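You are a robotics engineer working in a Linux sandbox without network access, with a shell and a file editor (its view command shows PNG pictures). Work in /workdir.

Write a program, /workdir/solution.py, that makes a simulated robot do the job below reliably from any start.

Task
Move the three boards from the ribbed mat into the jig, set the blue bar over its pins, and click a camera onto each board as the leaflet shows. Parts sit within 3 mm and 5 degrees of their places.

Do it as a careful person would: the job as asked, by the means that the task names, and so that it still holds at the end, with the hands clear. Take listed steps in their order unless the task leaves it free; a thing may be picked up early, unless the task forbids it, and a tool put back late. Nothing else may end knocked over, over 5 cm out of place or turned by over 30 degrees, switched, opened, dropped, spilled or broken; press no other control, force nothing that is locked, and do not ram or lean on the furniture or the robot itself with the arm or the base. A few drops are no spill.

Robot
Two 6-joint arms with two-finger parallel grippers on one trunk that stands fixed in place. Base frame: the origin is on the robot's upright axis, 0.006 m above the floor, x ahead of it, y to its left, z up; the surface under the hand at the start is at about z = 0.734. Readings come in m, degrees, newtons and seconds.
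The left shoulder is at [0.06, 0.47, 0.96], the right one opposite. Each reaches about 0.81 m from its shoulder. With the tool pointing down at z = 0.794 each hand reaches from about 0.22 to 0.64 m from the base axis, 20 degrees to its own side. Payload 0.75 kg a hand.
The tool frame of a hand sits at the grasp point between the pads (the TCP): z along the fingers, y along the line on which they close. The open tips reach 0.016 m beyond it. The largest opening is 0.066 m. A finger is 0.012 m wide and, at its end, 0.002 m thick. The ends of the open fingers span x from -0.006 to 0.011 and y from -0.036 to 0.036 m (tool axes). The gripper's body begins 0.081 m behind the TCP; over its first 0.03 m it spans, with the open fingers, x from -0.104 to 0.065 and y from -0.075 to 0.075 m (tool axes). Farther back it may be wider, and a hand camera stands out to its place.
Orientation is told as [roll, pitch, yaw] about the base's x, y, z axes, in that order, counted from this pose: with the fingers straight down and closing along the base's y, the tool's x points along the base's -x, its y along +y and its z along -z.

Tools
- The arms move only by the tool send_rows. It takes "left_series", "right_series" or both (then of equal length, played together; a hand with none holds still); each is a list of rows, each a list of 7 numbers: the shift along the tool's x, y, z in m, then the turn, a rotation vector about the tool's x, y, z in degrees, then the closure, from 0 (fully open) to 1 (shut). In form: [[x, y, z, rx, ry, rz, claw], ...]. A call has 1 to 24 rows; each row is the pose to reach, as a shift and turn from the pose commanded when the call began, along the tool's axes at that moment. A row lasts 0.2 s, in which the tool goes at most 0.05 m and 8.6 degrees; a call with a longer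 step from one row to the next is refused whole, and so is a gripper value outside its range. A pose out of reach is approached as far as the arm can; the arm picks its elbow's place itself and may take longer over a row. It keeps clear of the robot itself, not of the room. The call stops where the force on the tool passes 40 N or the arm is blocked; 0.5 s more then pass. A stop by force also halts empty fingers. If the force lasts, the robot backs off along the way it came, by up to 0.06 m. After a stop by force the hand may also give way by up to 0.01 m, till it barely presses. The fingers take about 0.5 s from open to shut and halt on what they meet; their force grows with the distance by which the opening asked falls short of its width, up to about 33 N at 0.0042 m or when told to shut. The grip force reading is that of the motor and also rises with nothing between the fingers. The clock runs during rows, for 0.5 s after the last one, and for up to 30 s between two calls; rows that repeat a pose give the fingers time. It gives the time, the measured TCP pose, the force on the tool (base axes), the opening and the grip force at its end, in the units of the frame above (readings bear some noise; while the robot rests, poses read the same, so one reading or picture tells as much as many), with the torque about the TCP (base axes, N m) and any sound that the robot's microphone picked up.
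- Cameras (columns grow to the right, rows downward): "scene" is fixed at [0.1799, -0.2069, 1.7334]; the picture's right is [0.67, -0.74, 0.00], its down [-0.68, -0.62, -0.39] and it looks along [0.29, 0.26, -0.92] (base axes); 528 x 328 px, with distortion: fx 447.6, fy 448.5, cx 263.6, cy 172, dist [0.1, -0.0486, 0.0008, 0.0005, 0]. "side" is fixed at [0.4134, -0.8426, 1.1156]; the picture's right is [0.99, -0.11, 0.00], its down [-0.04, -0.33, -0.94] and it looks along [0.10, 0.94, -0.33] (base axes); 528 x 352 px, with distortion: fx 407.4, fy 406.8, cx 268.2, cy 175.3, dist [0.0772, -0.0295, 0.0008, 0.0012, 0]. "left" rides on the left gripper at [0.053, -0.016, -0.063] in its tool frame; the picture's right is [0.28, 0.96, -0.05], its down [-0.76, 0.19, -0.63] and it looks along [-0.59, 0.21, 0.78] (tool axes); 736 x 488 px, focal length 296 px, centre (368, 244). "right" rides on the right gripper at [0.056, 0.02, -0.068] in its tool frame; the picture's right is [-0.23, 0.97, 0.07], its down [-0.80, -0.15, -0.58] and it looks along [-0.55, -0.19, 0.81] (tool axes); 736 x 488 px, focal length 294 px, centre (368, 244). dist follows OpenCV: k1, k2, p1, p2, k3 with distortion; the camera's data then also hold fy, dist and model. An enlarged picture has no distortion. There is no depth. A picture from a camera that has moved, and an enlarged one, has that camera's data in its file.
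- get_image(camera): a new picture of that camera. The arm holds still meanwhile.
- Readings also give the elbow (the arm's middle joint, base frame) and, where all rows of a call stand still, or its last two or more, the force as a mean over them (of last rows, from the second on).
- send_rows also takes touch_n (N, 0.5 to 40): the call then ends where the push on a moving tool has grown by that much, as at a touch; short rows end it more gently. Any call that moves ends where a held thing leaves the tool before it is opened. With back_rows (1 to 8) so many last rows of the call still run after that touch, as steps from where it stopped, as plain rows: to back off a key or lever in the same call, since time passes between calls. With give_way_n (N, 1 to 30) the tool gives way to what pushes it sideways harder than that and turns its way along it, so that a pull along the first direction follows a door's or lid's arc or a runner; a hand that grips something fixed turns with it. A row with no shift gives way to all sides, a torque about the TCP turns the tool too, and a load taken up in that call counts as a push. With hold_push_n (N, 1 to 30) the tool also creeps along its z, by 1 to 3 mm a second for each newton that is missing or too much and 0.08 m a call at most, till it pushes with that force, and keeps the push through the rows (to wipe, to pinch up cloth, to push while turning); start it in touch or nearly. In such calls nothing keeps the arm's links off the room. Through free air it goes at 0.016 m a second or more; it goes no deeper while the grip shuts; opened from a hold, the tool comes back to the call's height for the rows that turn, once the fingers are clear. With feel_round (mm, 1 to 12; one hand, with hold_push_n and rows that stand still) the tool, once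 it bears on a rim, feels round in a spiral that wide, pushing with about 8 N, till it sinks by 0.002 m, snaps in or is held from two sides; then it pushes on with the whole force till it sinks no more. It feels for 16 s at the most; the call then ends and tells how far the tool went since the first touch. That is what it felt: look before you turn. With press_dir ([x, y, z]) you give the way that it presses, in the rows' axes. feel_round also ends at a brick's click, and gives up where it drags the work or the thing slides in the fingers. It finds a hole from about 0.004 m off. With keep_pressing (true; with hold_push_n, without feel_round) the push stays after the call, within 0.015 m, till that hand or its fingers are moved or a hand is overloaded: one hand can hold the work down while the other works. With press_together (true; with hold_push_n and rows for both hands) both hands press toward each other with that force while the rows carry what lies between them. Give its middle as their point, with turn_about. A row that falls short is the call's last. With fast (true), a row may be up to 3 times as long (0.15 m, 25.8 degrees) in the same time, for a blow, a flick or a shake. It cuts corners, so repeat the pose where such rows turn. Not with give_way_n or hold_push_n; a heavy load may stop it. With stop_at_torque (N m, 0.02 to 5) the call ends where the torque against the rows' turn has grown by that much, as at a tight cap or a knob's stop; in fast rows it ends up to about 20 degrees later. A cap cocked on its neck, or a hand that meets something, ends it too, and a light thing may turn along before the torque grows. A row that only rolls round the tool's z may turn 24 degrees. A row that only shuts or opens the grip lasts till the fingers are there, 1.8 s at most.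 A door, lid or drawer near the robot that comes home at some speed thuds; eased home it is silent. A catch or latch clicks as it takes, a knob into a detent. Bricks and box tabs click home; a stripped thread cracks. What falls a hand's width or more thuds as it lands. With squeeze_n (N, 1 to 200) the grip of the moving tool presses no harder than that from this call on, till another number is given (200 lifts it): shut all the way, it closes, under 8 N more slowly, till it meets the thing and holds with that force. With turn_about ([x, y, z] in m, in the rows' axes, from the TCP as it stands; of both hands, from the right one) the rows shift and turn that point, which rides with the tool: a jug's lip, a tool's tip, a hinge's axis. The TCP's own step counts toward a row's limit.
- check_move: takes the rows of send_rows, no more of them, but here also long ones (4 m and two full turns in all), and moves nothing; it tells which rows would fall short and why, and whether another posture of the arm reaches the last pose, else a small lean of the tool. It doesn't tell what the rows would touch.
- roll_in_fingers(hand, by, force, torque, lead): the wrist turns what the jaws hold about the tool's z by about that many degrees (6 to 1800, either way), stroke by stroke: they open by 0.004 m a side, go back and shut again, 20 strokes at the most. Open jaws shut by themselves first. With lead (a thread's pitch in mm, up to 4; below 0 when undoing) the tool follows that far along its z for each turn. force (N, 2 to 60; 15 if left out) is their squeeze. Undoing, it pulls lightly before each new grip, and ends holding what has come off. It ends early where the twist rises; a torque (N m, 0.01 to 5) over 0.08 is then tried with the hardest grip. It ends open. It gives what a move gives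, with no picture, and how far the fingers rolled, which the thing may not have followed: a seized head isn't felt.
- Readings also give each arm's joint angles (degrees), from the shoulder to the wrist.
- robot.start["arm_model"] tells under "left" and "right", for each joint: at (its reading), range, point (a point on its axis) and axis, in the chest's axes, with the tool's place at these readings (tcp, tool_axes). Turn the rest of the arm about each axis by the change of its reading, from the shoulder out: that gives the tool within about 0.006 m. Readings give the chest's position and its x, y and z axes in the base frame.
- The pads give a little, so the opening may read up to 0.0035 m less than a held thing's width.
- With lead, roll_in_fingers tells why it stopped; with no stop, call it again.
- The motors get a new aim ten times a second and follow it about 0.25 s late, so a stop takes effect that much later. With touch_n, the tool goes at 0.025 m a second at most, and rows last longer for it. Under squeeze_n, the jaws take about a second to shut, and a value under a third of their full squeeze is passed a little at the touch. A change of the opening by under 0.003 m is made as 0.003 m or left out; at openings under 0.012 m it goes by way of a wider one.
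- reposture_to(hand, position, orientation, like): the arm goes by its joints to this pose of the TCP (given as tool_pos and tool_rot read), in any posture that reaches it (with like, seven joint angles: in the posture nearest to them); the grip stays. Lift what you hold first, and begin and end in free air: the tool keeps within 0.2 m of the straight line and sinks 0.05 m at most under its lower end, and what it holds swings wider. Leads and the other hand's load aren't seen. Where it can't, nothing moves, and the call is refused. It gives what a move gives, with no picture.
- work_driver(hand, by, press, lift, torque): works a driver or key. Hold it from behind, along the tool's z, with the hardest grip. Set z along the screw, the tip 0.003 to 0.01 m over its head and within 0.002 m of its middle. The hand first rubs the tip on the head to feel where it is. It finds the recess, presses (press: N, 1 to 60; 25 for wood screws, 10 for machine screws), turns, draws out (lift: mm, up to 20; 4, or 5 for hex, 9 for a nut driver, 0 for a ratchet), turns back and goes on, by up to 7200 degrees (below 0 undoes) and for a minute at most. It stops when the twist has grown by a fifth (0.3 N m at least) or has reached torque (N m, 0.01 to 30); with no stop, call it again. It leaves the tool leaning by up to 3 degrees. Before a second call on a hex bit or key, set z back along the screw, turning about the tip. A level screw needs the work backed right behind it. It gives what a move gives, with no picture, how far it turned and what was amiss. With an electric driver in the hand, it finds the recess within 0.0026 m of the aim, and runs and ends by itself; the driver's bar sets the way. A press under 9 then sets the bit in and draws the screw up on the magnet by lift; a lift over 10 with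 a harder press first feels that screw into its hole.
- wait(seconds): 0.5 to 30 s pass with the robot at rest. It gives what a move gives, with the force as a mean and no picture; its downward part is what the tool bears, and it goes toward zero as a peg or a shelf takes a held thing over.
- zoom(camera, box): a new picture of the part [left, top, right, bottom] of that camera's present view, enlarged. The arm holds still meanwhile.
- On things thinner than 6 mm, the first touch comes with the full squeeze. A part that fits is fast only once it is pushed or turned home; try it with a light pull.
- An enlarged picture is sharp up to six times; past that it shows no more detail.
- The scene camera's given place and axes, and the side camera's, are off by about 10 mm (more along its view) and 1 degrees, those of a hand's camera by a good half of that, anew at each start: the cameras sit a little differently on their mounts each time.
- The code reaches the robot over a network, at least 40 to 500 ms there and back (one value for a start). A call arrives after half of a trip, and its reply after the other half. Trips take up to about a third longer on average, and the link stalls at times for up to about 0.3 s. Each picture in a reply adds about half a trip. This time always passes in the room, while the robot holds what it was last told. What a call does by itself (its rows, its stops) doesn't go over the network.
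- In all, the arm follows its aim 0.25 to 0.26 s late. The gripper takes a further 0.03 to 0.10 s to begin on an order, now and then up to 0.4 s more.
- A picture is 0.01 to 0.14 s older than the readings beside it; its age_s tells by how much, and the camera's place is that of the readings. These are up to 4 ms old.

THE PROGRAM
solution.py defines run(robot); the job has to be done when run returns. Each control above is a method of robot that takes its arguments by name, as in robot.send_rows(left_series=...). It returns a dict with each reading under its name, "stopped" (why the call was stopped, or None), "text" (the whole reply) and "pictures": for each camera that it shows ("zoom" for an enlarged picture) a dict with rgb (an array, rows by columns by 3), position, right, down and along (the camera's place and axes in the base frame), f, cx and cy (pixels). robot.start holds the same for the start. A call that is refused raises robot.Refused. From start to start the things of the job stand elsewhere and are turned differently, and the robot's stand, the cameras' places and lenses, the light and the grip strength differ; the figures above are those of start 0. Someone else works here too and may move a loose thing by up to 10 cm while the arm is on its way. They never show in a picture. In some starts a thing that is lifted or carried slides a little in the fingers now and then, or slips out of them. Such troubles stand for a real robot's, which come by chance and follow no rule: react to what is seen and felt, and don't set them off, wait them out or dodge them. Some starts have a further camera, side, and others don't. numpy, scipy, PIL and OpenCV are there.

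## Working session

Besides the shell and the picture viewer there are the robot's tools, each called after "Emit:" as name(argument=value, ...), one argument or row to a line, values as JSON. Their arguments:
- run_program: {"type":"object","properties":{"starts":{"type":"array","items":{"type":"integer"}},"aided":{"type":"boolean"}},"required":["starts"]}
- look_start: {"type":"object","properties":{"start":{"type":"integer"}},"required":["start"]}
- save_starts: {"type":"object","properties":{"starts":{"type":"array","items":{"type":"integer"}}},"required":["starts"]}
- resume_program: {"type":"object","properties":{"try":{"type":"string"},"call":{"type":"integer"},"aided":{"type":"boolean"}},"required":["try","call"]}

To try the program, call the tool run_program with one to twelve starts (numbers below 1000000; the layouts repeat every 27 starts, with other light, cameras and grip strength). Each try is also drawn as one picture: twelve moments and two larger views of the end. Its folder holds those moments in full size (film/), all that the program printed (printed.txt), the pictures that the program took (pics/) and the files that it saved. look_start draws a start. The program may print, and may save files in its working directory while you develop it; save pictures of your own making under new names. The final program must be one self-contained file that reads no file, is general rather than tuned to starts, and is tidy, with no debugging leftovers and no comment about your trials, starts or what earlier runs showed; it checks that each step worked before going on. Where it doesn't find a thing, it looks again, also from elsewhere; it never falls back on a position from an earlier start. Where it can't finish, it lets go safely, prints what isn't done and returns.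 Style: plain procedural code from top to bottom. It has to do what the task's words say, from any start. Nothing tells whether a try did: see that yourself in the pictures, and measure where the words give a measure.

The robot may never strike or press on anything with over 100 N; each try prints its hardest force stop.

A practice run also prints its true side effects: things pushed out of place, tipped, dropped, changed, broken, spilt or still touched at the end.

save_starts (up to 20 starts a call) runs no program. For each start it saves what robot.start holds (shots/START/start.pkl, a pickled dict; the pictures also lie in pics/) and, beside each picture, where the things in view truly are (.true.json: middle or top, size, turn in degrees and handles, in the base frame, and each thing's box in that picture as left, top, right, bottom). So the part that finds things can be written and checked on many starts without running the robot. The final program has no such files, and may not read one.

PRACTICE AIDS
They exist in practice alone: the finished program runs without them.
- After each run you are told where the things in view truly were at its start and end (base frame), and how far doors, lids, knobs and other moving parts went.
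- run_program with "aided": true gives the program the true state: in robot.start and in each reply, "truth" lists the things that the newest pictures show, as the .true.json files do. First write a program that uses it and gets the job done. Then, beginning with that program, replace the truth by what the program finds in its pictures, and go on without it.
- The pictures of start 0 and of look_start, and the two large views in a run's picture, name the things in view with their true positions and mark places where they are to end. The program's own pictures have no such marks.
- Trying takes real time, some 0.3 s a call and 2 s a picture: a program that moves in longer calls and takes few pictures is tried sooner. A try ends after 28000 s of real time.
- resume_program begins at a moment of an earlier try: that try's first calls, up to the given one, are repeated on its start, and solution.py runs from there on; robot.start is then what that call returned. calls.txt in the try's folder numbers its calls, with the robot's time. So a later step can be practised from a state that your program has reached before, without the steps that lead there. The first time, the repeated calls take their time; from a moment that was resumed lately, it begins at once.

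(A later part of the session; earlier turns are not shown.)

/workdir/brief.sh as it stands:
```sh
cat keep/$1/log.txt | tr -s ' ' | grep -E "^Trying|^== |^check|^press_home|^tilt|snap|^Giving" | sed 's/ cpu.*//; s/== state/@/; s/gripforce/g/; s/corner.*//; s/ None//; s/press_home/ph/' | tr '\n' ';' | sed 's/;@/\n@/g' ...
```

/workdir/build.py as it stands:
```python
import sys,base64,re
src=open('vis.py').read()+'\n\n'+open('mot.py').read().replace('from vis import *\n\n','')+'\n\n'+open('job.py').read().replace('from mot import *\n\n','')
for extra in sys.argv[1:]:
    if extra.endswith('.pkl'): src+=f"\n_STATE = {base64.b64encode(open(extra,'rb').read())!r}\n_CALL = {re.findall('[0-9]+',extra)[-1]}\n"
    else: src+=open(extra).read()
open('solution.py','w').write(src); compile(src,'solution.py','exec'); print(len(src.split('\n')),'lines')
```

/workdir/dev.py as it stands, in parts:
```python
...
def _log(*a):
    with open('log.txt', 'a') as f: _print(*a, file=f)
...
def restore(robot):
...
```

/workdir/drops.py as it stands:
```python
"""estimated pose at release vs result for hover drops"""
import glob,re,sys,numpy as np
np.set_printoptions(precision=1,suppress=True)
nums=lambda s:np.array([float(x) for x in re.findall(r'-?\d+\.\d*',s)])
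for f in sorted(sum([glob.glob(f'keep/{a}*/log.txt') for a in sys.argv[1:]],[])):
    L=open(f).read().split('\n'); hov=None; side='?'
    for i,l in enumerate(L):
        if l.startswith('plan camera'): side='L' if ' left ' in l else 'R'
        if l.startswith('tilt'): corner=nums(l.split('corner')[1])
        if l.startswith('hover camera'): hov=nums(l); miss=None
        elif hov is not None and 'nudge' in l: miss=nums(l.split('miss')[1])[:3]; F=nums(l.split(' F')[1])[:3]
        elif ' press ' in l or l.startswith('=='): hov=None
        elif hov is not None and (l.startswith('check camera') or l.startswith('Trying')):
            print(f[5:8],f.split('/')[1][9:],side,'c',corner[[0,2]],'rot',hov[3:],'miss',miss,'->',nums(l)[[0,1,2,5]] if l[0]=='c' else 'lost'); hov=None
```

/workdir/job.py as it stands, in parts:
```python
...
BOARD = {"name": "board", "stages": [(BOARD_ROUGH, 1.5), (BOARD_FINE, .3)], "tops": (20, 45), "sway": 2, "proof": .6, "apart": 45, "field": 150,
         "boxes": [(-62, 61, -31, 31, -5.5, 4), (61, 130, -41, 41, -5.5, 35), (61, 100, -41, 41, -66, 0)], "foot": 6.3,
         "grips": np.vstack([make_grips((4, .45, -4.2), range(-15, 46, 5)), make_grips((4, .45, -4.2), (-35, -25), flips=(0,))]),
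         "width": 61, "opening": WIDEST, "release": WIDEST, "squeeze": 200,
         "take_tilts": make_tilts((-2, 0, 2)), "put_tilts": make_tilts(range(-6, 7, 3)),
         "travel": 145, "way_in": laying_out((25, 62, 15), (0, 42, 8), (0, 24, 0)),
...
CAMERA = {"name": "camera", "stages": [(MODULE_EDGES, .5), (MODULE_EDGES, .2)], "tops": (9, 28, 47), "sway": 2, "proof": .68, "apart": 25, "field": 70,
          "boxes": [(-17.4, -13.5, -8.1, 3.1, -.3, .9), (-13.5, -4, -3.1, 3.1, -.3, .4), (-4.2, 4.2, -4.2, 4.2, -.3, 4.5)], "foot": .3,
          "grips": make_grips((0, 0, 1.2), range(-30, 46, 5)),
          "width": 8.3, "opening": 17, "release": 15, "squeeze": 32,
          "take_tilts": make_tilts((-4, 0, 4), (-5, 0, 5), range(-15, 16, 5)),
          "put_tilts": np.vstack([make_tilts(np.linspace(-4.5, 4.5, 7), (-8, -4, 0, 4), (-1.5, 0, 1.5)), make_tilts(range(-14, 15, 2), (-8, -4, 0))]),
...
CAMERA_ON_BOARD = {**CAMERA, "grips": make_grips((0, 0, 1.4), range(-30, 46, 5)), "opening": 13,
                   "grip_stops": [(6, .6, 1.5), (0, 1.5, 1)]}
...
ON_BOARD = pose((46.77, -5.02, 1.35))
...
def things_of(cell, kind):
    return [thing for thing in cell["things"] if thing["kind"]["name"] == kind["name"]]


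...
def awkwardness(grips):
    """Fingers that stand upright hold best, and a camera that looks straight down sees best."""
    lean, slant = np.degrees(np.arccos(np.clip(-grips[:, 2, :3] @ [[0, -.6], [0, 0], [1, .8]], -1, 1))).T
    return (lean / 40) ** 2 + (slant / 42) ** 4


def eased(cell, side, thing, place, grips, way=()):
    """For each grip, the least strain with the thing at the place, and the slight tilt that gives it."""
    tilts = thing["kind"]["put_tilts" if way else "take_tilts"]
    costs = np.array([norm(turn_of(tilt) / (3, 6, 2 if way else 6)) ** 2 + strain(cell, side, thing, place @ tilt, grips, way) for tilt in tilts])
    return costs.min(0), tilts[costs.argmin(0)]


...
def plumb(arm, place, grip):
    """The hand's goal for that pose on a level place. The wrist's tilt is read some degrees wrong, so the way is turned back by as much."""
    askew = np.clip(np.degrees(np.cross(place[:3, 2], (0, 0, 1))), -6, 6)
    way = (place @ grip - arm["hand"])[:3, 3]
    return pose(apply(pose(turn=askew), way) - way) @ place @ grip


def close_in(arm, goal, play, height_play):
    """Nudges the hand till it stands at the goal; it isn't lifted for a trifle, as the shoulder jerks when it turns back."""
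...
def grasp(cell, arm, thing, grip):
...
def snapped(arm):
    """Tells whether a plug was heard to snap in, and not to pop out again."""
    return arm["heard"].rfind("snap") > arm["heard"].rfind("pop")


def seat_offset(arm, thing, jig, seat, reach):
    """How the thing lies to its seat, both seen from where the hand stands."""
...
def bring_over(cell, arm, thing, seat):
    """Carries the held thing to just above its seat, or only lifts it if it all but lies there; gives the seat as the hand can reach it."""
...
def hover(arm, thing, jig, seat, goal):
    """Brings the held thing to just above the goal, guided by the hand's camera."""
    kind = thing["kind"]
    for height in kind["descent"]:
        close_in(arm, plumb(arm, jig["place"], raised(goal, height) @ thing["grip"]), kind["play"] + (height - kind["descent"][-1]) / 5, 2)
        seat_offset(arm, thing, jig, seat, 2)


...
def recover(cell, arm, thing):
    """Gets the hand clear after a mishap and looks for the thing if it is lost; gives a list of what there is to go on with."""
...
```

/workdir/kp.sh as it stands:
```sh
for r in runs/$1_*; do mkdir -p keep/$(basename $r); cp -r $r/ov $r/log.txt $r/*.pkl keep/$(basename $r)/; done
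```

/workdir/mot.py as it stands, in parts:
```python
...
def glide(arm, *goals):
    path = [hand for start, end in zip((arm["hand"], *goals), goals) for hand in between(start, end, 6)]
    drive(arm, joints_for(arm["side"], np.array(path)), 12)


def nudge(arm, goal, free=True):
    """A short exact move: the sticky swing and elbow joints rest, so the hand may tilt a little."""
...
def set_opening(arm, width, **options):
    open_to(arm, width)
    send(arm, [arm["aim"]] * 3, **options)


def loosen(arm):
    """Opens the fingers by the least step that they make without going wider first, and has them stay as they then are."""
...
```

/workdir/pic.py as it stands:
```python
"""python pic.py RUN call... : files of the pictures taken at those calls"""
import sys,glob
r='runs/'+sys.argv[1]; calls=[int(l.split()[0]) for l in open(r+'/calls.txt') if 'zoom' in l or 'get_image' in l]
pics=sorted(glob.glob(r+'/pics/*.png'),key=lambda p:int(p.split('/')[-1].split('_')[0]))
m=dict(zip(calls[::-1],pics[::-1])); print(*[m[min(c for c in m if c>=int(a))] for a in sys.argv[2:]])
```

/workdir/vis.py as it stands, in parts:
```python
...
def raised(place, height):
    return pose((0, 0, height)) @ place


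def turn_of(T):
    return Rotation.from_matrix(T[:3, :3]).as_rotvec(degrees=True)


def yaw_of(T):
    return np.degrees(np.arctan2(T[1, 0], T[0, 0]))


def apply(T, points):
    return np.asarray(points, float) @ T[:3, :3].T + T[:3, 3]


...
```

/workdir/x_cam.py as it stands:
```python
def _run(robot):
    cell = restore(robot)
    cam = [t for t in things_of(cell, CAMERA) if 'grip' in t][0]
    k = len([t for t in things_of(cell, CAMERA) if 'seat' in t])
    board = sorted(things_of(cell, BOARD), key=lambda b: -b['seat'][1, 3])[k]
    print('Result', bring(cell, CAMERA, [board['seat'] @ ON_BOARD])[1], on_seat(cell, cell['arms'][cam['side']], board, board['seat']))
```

```bash
cd /workdir && sh kp.sh 084; grep plan keep/084_start116/log.txt | head -7; grep "plan camera\|^tilt\|check camera" keep/084_start132/log.txt | tail -24 | cut -c1-100 | tr -s ' '; python drops.py 082 083 084 | tr -s ' '; sh brief.sh 084_start134 | tail -5 | head -3; sh brief.sh 084_start108 | tail -8
```

```text
plan board [359.8  64.1 768.8] cost 6.2 right lean 25 flip 
plan board [378.1 144.  763.4] cost 195651.6 left lean 45 flip 
plan board [370.3 226.2 759.3] cost 195508.0 left lean 45 flip 
plan board [378.1 144.  763.4] cost 3058355.7 right lean -25 normal 
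plan board [370.3 226.2 759.3] cost 485165197.1 left lean 10 flip 
plan board [383.4 157.5 756.4] cost 4930976.1 right lean -25 normal 
plan board [383.  157.6 756.3] cost 4785114.9 right lean -25 normal 
plan camera [ 496.1 -305.3 746.5] cost 42.5 right lean 15 flip ('spot', [390.0, -50.0, 733.0], -30)
plan camera [ 464.7 -348.5 750.1] cost 41.8 right lean -15 normal ('spot', [390.0, -75.0, 733.0], -
plan camera [409.8 -49.5 731.8] cost 38.0 left lean 35 flip 
tilt [-12. -8. -0.] gripforce 33.3 corner [-1.9 -0.1 0.4]
check camera [0.3 0.5 1.3] [-0.4 -0. 5.9]
plan camera [613. 0.3 762.8] cost 41.0 right lean 45 flip ('spot', [390.0, -75.0, 733.0], -30)
plan camera [390.6 -73.9 732.7] cost 27.5 left lean 40 flip 
tilt [-12. -4. 0.] gripforce 33.0 corner [ 0.6 -0.1 2.5]
check camera [ 0.5 -1.6 -1. ] [-0.6 0.7 21.6]
plan camera [609.6 -0.9 764.4] cost 38.3 right lean 40 flip ('spot', [390.0, -75.0, 733.0], -30)
plan camera [389.8 -73.6 729.8] cost 28.2 left lean 35 flip 
tilt [-12. -8. -0.] gripforce 32.9 corner [-1.7 -0.1 0.4]
check camera [-0.5 1.8 1.3] [-0.4 0.1 13.4]
plan camera [610.6 2.2 763.8] cost 38.5 right lean 45 flip ('spot', [390.0, -75.0, 733.0], -30)
plan camera [390.6 -72.3 732.3] cost 28.2 left lean 35 flip 
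tilt [-12. -8. -0.] gripforce 33.1 corner [-1.1 -0. 0.3]
check camera [-0.4 -1.6 1.2] [ 0. 0.4 -18.7]
plan camera [608.8 -0.1 765.9] cost 33.5 left lean 40 flip 
tilt [-8. 0. -0.] gripforce 33.0 corner [-0.5 -0.1 1. ]
plan camera [608. 6. 766.5] cost 38.8 right lean 40 flip ('spot', [390.0, -75.0, 733.0], -30)
plan camera [391.1 -72.9 730.2] cost 27.2 left lean 40 flip 
tilt [-12. -4. 0.] gripforce 33.2 corner [ 0.3 -0. 1.1]
check camera [-0.3 0.7 1. ] [-0.4 0.2 4.6]
plan camera [612. 0.2 762.6] cost 41.0 right lean 45 flip ('spot', [390.0, -75.0, 733.0], -30)
082 85 L c [-1.2 -0.2] rot [-7.1 -0.5 -0.3] miss [-0.1 0.2 0.2] -> [0.1 0. 0.6 3.9]
082 85 L c [-0.4 1.7] rot [-9.4 1.3 -0.2] miss [ 0.2 -0.1 1.4] -> [0.2 0.9 0.4 7. ]
082 85 R c [-2.9 0.8] rot [ 9. -8.6 0.1] miss [-0.3 0.8 -0.7] -> [-0.3 -0.2 0.9 -4.6]
083 94 L c [-1.9 -0.5] rot [-0.3 3.4 -0.3] miss [-0.7 0.3 -0.2] -> [0.3 0.5 0.4 4.7]
084 108 R c [-1.6 -1.1] rot [ 0.3 -3. -0.1] miss [ 0.2 0.2 -0.7] -> [0.1 1.2 1.8 9.2]
084 112 L c [-1. 0.8] rot [-7.7 -0.7 -0.5] miss [-0.5 -0.3 -0.9] -> [ 0.3 -0.5 1.2 -6.2]
084 123 R c [-0.6 0.7] rot [10.9 -9.7 -0.2] miss [ 0.3 0.2 -0.4] -> [ 0.2 -0. 1.5 3.1]
084 123 R c [-1.3 1.8] rot [10.7 -3.7 -0.2] miss [0.2 0.6 0.3] -> [-0.3 0.2 1.4 3.1]
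084 123 R c [-0.3 1.9] rot [12. -3.1 -0. ] miss [-0.7 0.2 -1.3] -> [ -0.4 -1.5 1.6 -14.6]
084 123 R c [-0.3 1.2] rot [12. -8.4 -0. ] miss [-0.4 0.1 -0.2] -> [ -0.5 -1.5 1.1 -15.9]
084 123 R c [-0.7 0.3] rot [ 13.1 -11.5 0.1] miss [0.4 0.2 0.7] -> [-0.1 0.2 1.2 -1. ]
084 132 L c [-1.9 0.4] rot [-14.1 -9.3 -0.2] miss [-0.4 -0.4 0.2] -> [0.3 0.5 1.3 5.9]
084 132 L c [0.6 2.5] rot [-12.5 -5. -0.3] miss [-0.1 -0.2 0.1] -> [ 0.5 -1.6 -1. 21.6]
084 132 L c [-1.7 0.4] rot [-13.4 -8.7 -0.2] miss [-0.1 0.2 0.2] -> [-0.5 1.8 1.3 13.4]
084 132 L c [-1.1 0.3] rot [-13.5 -9.3 -0.4] miss [-0.4 -0.4 -0.4] -> [ -0.4 -1.6 1.2 -18.7]
084 132 L c [-0.5 1. ] rot [-9.1 0.4 -0.4] miss [-0.4 0.5 -0.5] -> lost
084 132 L c [0.3 1.1] rot [-12.5 -3.7 -0.3] miss [-0.2 0.2 0. ] -> [-0.3 0.7 1. 4.6]
@ 389 click_on;tilt [ 4.6 -3.9 1.5] g 32.7 ;ph camera [1.3 0.9 1.9] [ 4. -3. 1.3];ph camera [0.8 0.9 1.7] [ 1.7 -1.3 1.6]; !! 426 ['heard: snap'];check camera [-0. -1.8 5.1] [-0.3 -2.2 0.5];Trying again, as the camera is not seen on its seat;check camera [-0. -1.9 5.1] [-0.4 -1.2 0.5];check board [ 0.3 -1. 3. ] [-0.2 -2.6 -1.4]
@ 443 board
@ 458 set_in;tilt [ 0. 0. -0.] g 32.8 ;ph board [-0.4 -0.4 0.3] [ 0.6 -0.4 0.4];check board [-0.1 -0.3 0.3] [ 0.2 -0. 0.5]
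@ 364 click_on;tilt [ 1.6 -4. 1.5] g 33.0 ;ph camera [0.4 0.9 1.7] [ 1.6 -4.7 2. ]; !! 390 ['heard: snap'];Trying again, as the right arm was stopped: stopped in row 5 (right hand): the force on the tool passed its limit at 40 N (the readings are from after the stop); the commanded pose is now the measured one;check camera [-0.1 -0.2 -0.5] [-0.3 0.9 1.9];check board [-0.7 -0.3 -0.2] [-0.1 0. -0.1]
@ 404 camera
@ 418 click_on;tilt [-0. -4. -0.] g 33.1 ;ph camera [1. 0.2 1.2] [ 0.1 -3.7 0.2];check camera [0.1 1.2 1.8] [-0.4 -0.2 9.2];Trying again, as the camera is not seen on its seat
@ 487 click_on;tilt [0. 0. 0.] g 33.2 ;ph camera [ 0.1 -0.2 1.2] [0.5 0.2 0.2]; !! 503 ['heard: snap'];check camera [ 0.1 -0.8 4.3] [-0.1 -1.8 -0.4];Trying again, as the camera is not seen on its seat;check camera [ 0. -0.8 4.4] [-0.1 -1.8 -0.4];check board [ 0.2 -0.6 2.6] [-0.2 -2.7 -0.5]
@ 519 board
@ 533 set_in;tilt [0. 0. 0.] g 32.9 ;ph board [ 0. -0.7 -0.1] [ 0.1 0.2 -0. ];check board [-0.1 -0.5 0.2] [-0.2 -0.2 0. ]
@ 560 camera
@ 575 click_on;tilt [ 0. -4. 0.] g 32.6 ;ph camera [0.8 0.1 1.3] [ 0.3 -4.2 0.1]; !! 602 ['heard: snap'];check camera [-0.1 0.2 -0.7] [0.1 0.9 0.6];check board [-0.8 -0.8 0.4] [ 0. -0.7 -0.1];
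```

```bash
cd /workdir && grep "== state" keep/084_start132/log.txt | sed -n 9,11p; grep "== state" keep/084_start123/log.txt | sed -n 9,13p; cat > x_drop.py <<'E'
def _run(robot):
    cell = restore(robot); jig = cell['jig']
    cam = [t for t in things_of(cell, CAMERA) if 'grip' in t][0]; arm = cell['arms'][cam['side']]
    k = len([t for t in things_of(cell, CAMERA) if 'seat' in t])
    seat = sorted(things_of(cell, BOARD), key=lambda b: -b['seat'][1, 3])[k]['seat'] @ ON_BOARD
    f = lambda d: f"{d[:3, 3]}{turn_of(d)}"
    for n in range(16):
        try:
            arm['heard'] = ''
            if 'grip' not in cam:
                cam['kind'] = CAMERA_ON_BOARD; grips = cam['kind']['grips']
                cost = awkwardness(grips) + eased(cell, arm['side'], cam, cam['place'], grips)[0] + eased(cell, arm['side'], cam, jig['place'] @ seat, grips, CAMERA['way_in'])[0]
                grasp(cell, arm, cam, grips[cost.argmin()])
            goal = bring_over(cell, arm, cam, seat); cam['kind'] = CAMERA_ON_BOARD
            corner = min((apply(cam['grip'], (x, 0, 0)) for x in (-5, 5)), key=lambda p: p[2])
            hover(arm, cam, jig, seat, goal)
            close_in(arm, plumb(arm, jig['place'], raised(goal, 4.5) @ cam['grip']), .5, 1)
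            if n % 2: nudge(arm, plumb(arm, jig['place'], raised(goal, 2) @ cam['grip']), False)
            else: nudge(arm, plumb(arm, jig['place'], raised(goal, .5) @ cam['grip']), False)
            pre = seat_offset(arm, cam, jig, seat, 3)
            cam['place'] = arm['hand'] @ inv(cam.pop('grip')); z = arm['hand']
            loosen(arm); shove = (inv(jig['place']) @ (arm['hand'] - z))[:3, 3]
            mid = seat_offset(arm, cam, jig, seat, 4)
            glide(arm, raised(arm['hand'], 30)); set_opening(arm, 30)
            post = seat_offset(arm, cam, jig, seat, 8)
            _log(f"res {n % 2} c{corner[[0, 2]]} {f(pre)} shove{shove} mid {mid[1, 3]:.1f} {yaw_of(mid):.1f} post{post[:3, 3]} {yaw_of(post):.1f}")
            if snapped(arm): _log('res snapped'); break
        except Mishap as m:
            _log('res', m); found = recover(cell, arm, cam)
            if not found: break
            cam = found[0]
E

```

```text
== state 304 camera cpu 45
== state 345 click_on cpu 89
== state 432 click_on cpu 109
== state 260 camera cpu 53
== state 302 click_on cpu 104
== state 337 camera cpu 113
== state 353 click_on cpu 139
== state 395 click_on cpu 149
```

```bash
cd /workdir && python build.py dev.py keep/084_start132/state345.pkl x_drop.py
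```

```text
1556 lines
```

Emit:
resume_program(
  try="084_start132",
  call=345,
)

```text
start 132: the program ran to its end; ended at 1969 s after 639 calls; force stops 0; side effects: none; picture: runs/085_start132/film.png
truly, at the start (base frame, m): terminal board middle [0.527, 0.359, 0.752], turned 95.0 degrees; terminal board middle [0.563, 0.25, 0.752], turned 99.0 degrees; terminal board middle [0.544, 0.154, 0.752], turned -71.0 degrees; hold-down bar middle [0.38, -0.06, 0.741], turned -93.0 degrees; scanner camera module middle [0.461, -0.276, 0.75], turned -137.0 degrees; scanner camera module middle [0.422, -0.308, 0.75], turned -141.0 degrees; scanner camera module middle [0.495, -0.311, 0.75], turned 38.0 degrees; scanner camera module middle [0.456, -0.347, 0.75], turned -153.0 degrees; second receipt printer middle [0.468, 0.236, 0.757], turned to -12.9 degrees (shut 0.0, open 40.0); module rest middle [0.459, -0.31, 0.74], turned -138.0 degrees; first receipt printer middle [0.431, 0.351, 0.757], turned to -12.9 degrees (shut 0.0, open 40.0)
truly, at the end (base frame, m): terminal board middle [0.561, 0.012, 0.756], turned -85.0 degrees; terminal board middle [0.569, -0.079, 0.756], turned -85.0 degrees; terminal board middle [0.575, -0.172, 0.756], turned -85.0 degrees; hold-down bar middle [0.52, -0.084, 0.766], turned -86.0 degrees; scanner camera module middle [0.601, 0.008, 0.761], turned -84.0 degrees; scanner camera module middle [0.422, -0.308, 0.75], turned -141.0 degrees; scanner camera module middle [0.495, -0.311, 0.75], turned 38.0 degrees; scanner camera module middle [0.456, -0.347, 0.75], turned -153.0 degrees; first receipt printer middle [0.654, 0.025, 0.768], turned to -0.0 degrees (shut 0.0, open 40.0); second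 receipt printer middle [0.663, -0.074, 0.768], turned to -0.0 degrees (shut 0.0, open 40.0); third receipt printer middle [0.669, -0.166, 0.768], turned to -0.0 degrees (shut 0.0, open 40.0); camera leaflet middle [0.831, -0.102, 0.865], turned -84.0 degrees; ribbed foam mat middle [0.585, 0.256, 0.739], turned -86.0 degrees; carton of card readers middle [0.812, 0.242, 0.815], turned -53.0 degrees; carton of shield cans middle [0.81, 0.245, 0.76], turned -48.0 degrees; module rest middle [0.459, -0.31, 0.74], turned -138.0 degrees
truly, parts that move: second receipt printer turns from 0 (shut) to 40 (open) degrees: -12.9 at the start, -85 to 0 on the way, -0 at the end; first receipt printer turns from 0 (shut) to 40 (open) degrees: -12.9 at the start, -85 to 0.2 on the way, -0 at the end; third receipt printer turns from 0 (shut) to 40 (open) degrees: 0 at the start, -85 to 1.1 on the way, -0 at the end
real 1004 cpu 82
```

```bash
cd /workdir && sh kp.sh 085; grep "^res" keep/085_start132/log.txt | tr -s ' ' | sed 's/\[ /[/g; s/ \]/]/g; s/^res //' | cut -c1-150; python build.py dev.py keep/084_start123/state353.pkl x_drop.py
```

```text
0 c[-1.9 0.4] [0.5 -0.8 3.4][-12.9 -9.1 -0.8] shove[-1.5 -0.6 -2.4] mid -0.8 -4.9 post[-0. -0.6 2.8] -5.0
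1 c[0.4 2.3] [0.3 -0.6 4.5][-11.6 -0.3 0.4] shove[1. -0.7 1.1] mid -0.8 -2.9 post[-0.2 -0.4 0.9] -1.7
the camera was not seen where it was expected
1 c[-0.6 1.4] [0.3 -0.4 3.7][-12.4 -7.6 -0.3] shove[-1.9 -0.7 -3.2] mid 0.1 0.2 post[-0.3 0.3 3.] -0.9
0 c[-0.8 1.1] [0.8 -2.9 6.9][-10.3 -4.4 -0.3] shove[1.1 0.9 1.] mid -1.2 -0.6 post[6. -1. -0.1] -0.2
the hand did not get to its goal
0 c[0.2 2.2] [0.3 -0.6 2.7][-10.8 -4.6 -0.1] shove[-0.9 -1.2 -3.4] mid -1.3 -4.8 post[-0.1 -1.1 1.3] -4.3
1 c[0.3 1.4] [-0.2 -0.5 2.3][-11.4 0.4 0.1] shove[-1.6 -0.6 -1.6] mid -0.3 -0.0 post[0.3 -0.3 1.] -0.2
the hand did not get to its goal
1 c[-0.8 2.3] [0.1 -0.9 2.9][-8.6 1.2 -0.3] shove[-0.1 0.6 -0.1] mid -1.6 -17.6 post[-0.4 -1.3 1.2] -15.3
the camera was not seen where it was expected
1 c[-0.1 1.9] [0.4 -0.7 3.9][-13.6 -5.2 -0.1] shove[-1.9 -0.1 -4.2] mid -0.3 -1.0 post[-0.1 -0.1 1.1] -0.8
the hand did not get to its goal
the camera was not seen where it was expected
0 c[2. 2.1] [1.1 -1.3 5.7][-9.3 -2.8 -0.5] shove[0.2 -0. 0.2] mid -1.1 -5.1 post[0.1 -0.8 1.1] -7.6
1 c[3.8 2.1] [0.4 -0.8 2.4][-9.8 -4.6 -0.4] shove[-0.1 1. -0.3] mid 0.0 0.5 post[-0.2 0.2 2.] 0.8
1556 lines
```

Emit:
resume_program(
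  try="084_start123",
  call=353,
)

```text
start 123: the program ran to its end; ended at 1863 s after 659 calls; force stops 0; side effects: none; picture: runs/086_start123/film.png
truly, at the start (base frame, m): terminal board middle [0.469, 0.46, 0.768], turned 101.0 degrees; terminal board middle [0.478, 0.382, 0.768], turned 101.0 degrees; terminal board middle [0.51, 0.27, 0.768], turned 93.0 degrees; hold-down bar middle [0.341, -0.012, 0.757], turned -106.0 degrees; scanner camera module middle [0.455, -0.2, 0.766], turned 97.0 degrees; scanner camera module middle [0.455, -0.252, 0.766], turned -81.0 degrees; scanner camera module middle [0.51, -0.203, 0.766], turned 83.0 degrees; scanner camera module middle [0.505, -0.252, 0.766], turned -98.0 degrees; third receipt printer middle [0.415, 0.267, 0.773], turned to -12.9 degrees (shut 0.0, open 40.0); module rest middle [0.479, -0.226, 0.756], turned -95.0 degrees; second receipt printer middle [0.383, 0.365, 0.773], turned to -12.9 degrees (shut 0.0, open 40.0); first receipt printer middle [0.374, 0.443, 0.773], turned to -12.9 degrees (shut 0.0, open 40.0); ribbed foam mat middle [0.518, 0.38, 0.755], turned -83.0 degrees
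truly, at the end (base frame, m): terminal board middle [0.567, 0.095, 0.772], turned -89.0 degrees; terminal board middle [0.569, 0.002, 0.772], turned -89.0 degrees; terminal board middle [0.57, -0.09, 0.772], turned -89.0 degrees; hold-down bar middle [0.521, 0.002, 0.782], turned -89.0 degrees; scanner camera module middle [0.455, -0.2, 0.766], turned 97.0 degrees; scanner camera module middle [0.608, -0.005, 0.777], turned -84.0 degrees; scanner camera module middle [0.51, -0.203, 0.766], turned 83.0 degrees; scanner camera module middle [0.607, 0.088, 0.776], turned -89.0 degrees; second receipt printer middle [0.662, 0.011, 0.784], turned to -0.0 degrees (shut 0.0, open 40.0); third receipt printer middle [0.664, -0.088, 0.784], turned to -0.0 degrees (shut 0.0, open 40.0); first receipt printer middle [0.661, 0.096, 0.784], turned to -0.0 degrees (shut 0.0, open 40.0); camera leaflet middle [0.841, 0.004, 0.881], turned -89.0 degrees; module rest middle [0.479, -0.226, 0.756], turned -95.0 degrees; ribbed foam mat middle [0.519, 0.379, 0.755], turned -82.0 degrees; carton of card readers middle [0.83, 0.337, 0.831], turned -95.0 degrees; carton of shield cans middle [0.83, 0.341, 0.776], turned -90.0 degrees
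truly, parts that move: third receipt printer turns from 0 (shut) to 40 (open) degrees: -12.9 at the start, -85 to 0.2 on the way, -0 at the end; second receipt printer turns from 0 (shut) to 40 (open) degrees: -12.9 at the start, -85 to -0 on the way, -0 at the end; first receipt printer turns from 0 (shut) to 40 (open) degrees: -12.9 at the start, -85 to -0 on the way, -0 at the end
real 836 cpu 128
```

```bash
cd /workdir && sh kp.sh 086; grep "^res" keep/086_start123/log.txt | tr -s ' ' | sed 's/\[ /[/g; s/ \]/]/g; s/^res //' | cut -c1-150
```

```text
0 c[-0.6 0.7] [0.6 -0.2 5.][11.3 -10. 0.2] shove[-1.5 0.7 -3.3] mid 0.6 3.5 post[0.4 0.3 1.6] 3.0
1 c[0.5 2.2] [-0. 0.7 4.1][9.1 1.2 0.2] shove[0.1 0. -0.2] mid 0.2 4.1 post[-0.7 0.2 2.] 3.3
0 c[-1. 1.7] [0.5 -0.2 4.4][10.2 -3.1 -0.2] shove[0. 0. 0.] mid 0.2 3.4 post[-0.4 0.3 2.] 3.1
1 c[-0.1 1.9] [-0. -0.2 2.9][10.4 -3.2 -0.2] shove[0. 0.3 -0.3] mid -0.7 -1.9 post[-0.5 -0.4 2.1] -1.6
0 c[-1.2 2.4] [0.3 0.1 2.6][10.8 -4.5 0.1] shove[-1. 0.8 -3.3] mid 0.1 5.4 post[-0.6 0.3 1.9] 5.2
the camera was not seen where it was expected
the hand did not get to its goal
1 c[-1.4 0.8] [0.1 -0. 2.8][11.5 -4.7 -0.4] shove[-1.6 2.5 -1.6] mid 2.6 17.2 post[-0.1 1.9 1.3] 15.0
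0 c[-0.3 1.5] [0. 0.5 2.3][6.3 -4.3 1.8] shove[0. 0.4 0.] mid 0.5 8.4 post[-0.4 0.4 1.9] 8.1
1 c[-0.9 1.7] [1. 1.2 4.7][10.5 -2.9 0.1] shove[0.2 -0.1 -0.1] mid 1.1 -1.9 post[-0.1 0.6 1.9] 7.0
0 c[0. 1.8] [0.6 0.6 2.9][9.6 -4.5 0.3] shove[0. 0.1 -0.7] mid 0.2 3.7 post[-0.2 0.4 1.9] 3.5
1 c[-0. 2.9] [-0.1 0.9 2.6][14.2 1.2 -0.8] shove[0.5 -0. -0.2] mid 0.7 7.7 post[0. 0.5 1.6] 6.8
0 c[-0.7 2.4] [-0. 0.2 2.3][13.5 -1.7 -0.8] shove[1. 0.9 1.9] mid 0.4 8.1 post[-0.6 0.6 2.] 6.9
the camera was not seen where it was expected
0 c[-1.2 -0.2] [-0.1 0.5 1.8][10.3 -0.8 0.6] shove[-0.2 0.4 0.] mid 0.3 7.7 post[-0.4 -0.1 1.5] 7.0
1 c[-1.6 1.7] [0.1 0. 2.9][12.1 -3.6 0.2] shove[-0.6 0.8 -1.4] mid 0.3 6.7 post[-0.3 0.1 1.7] 5.6
```

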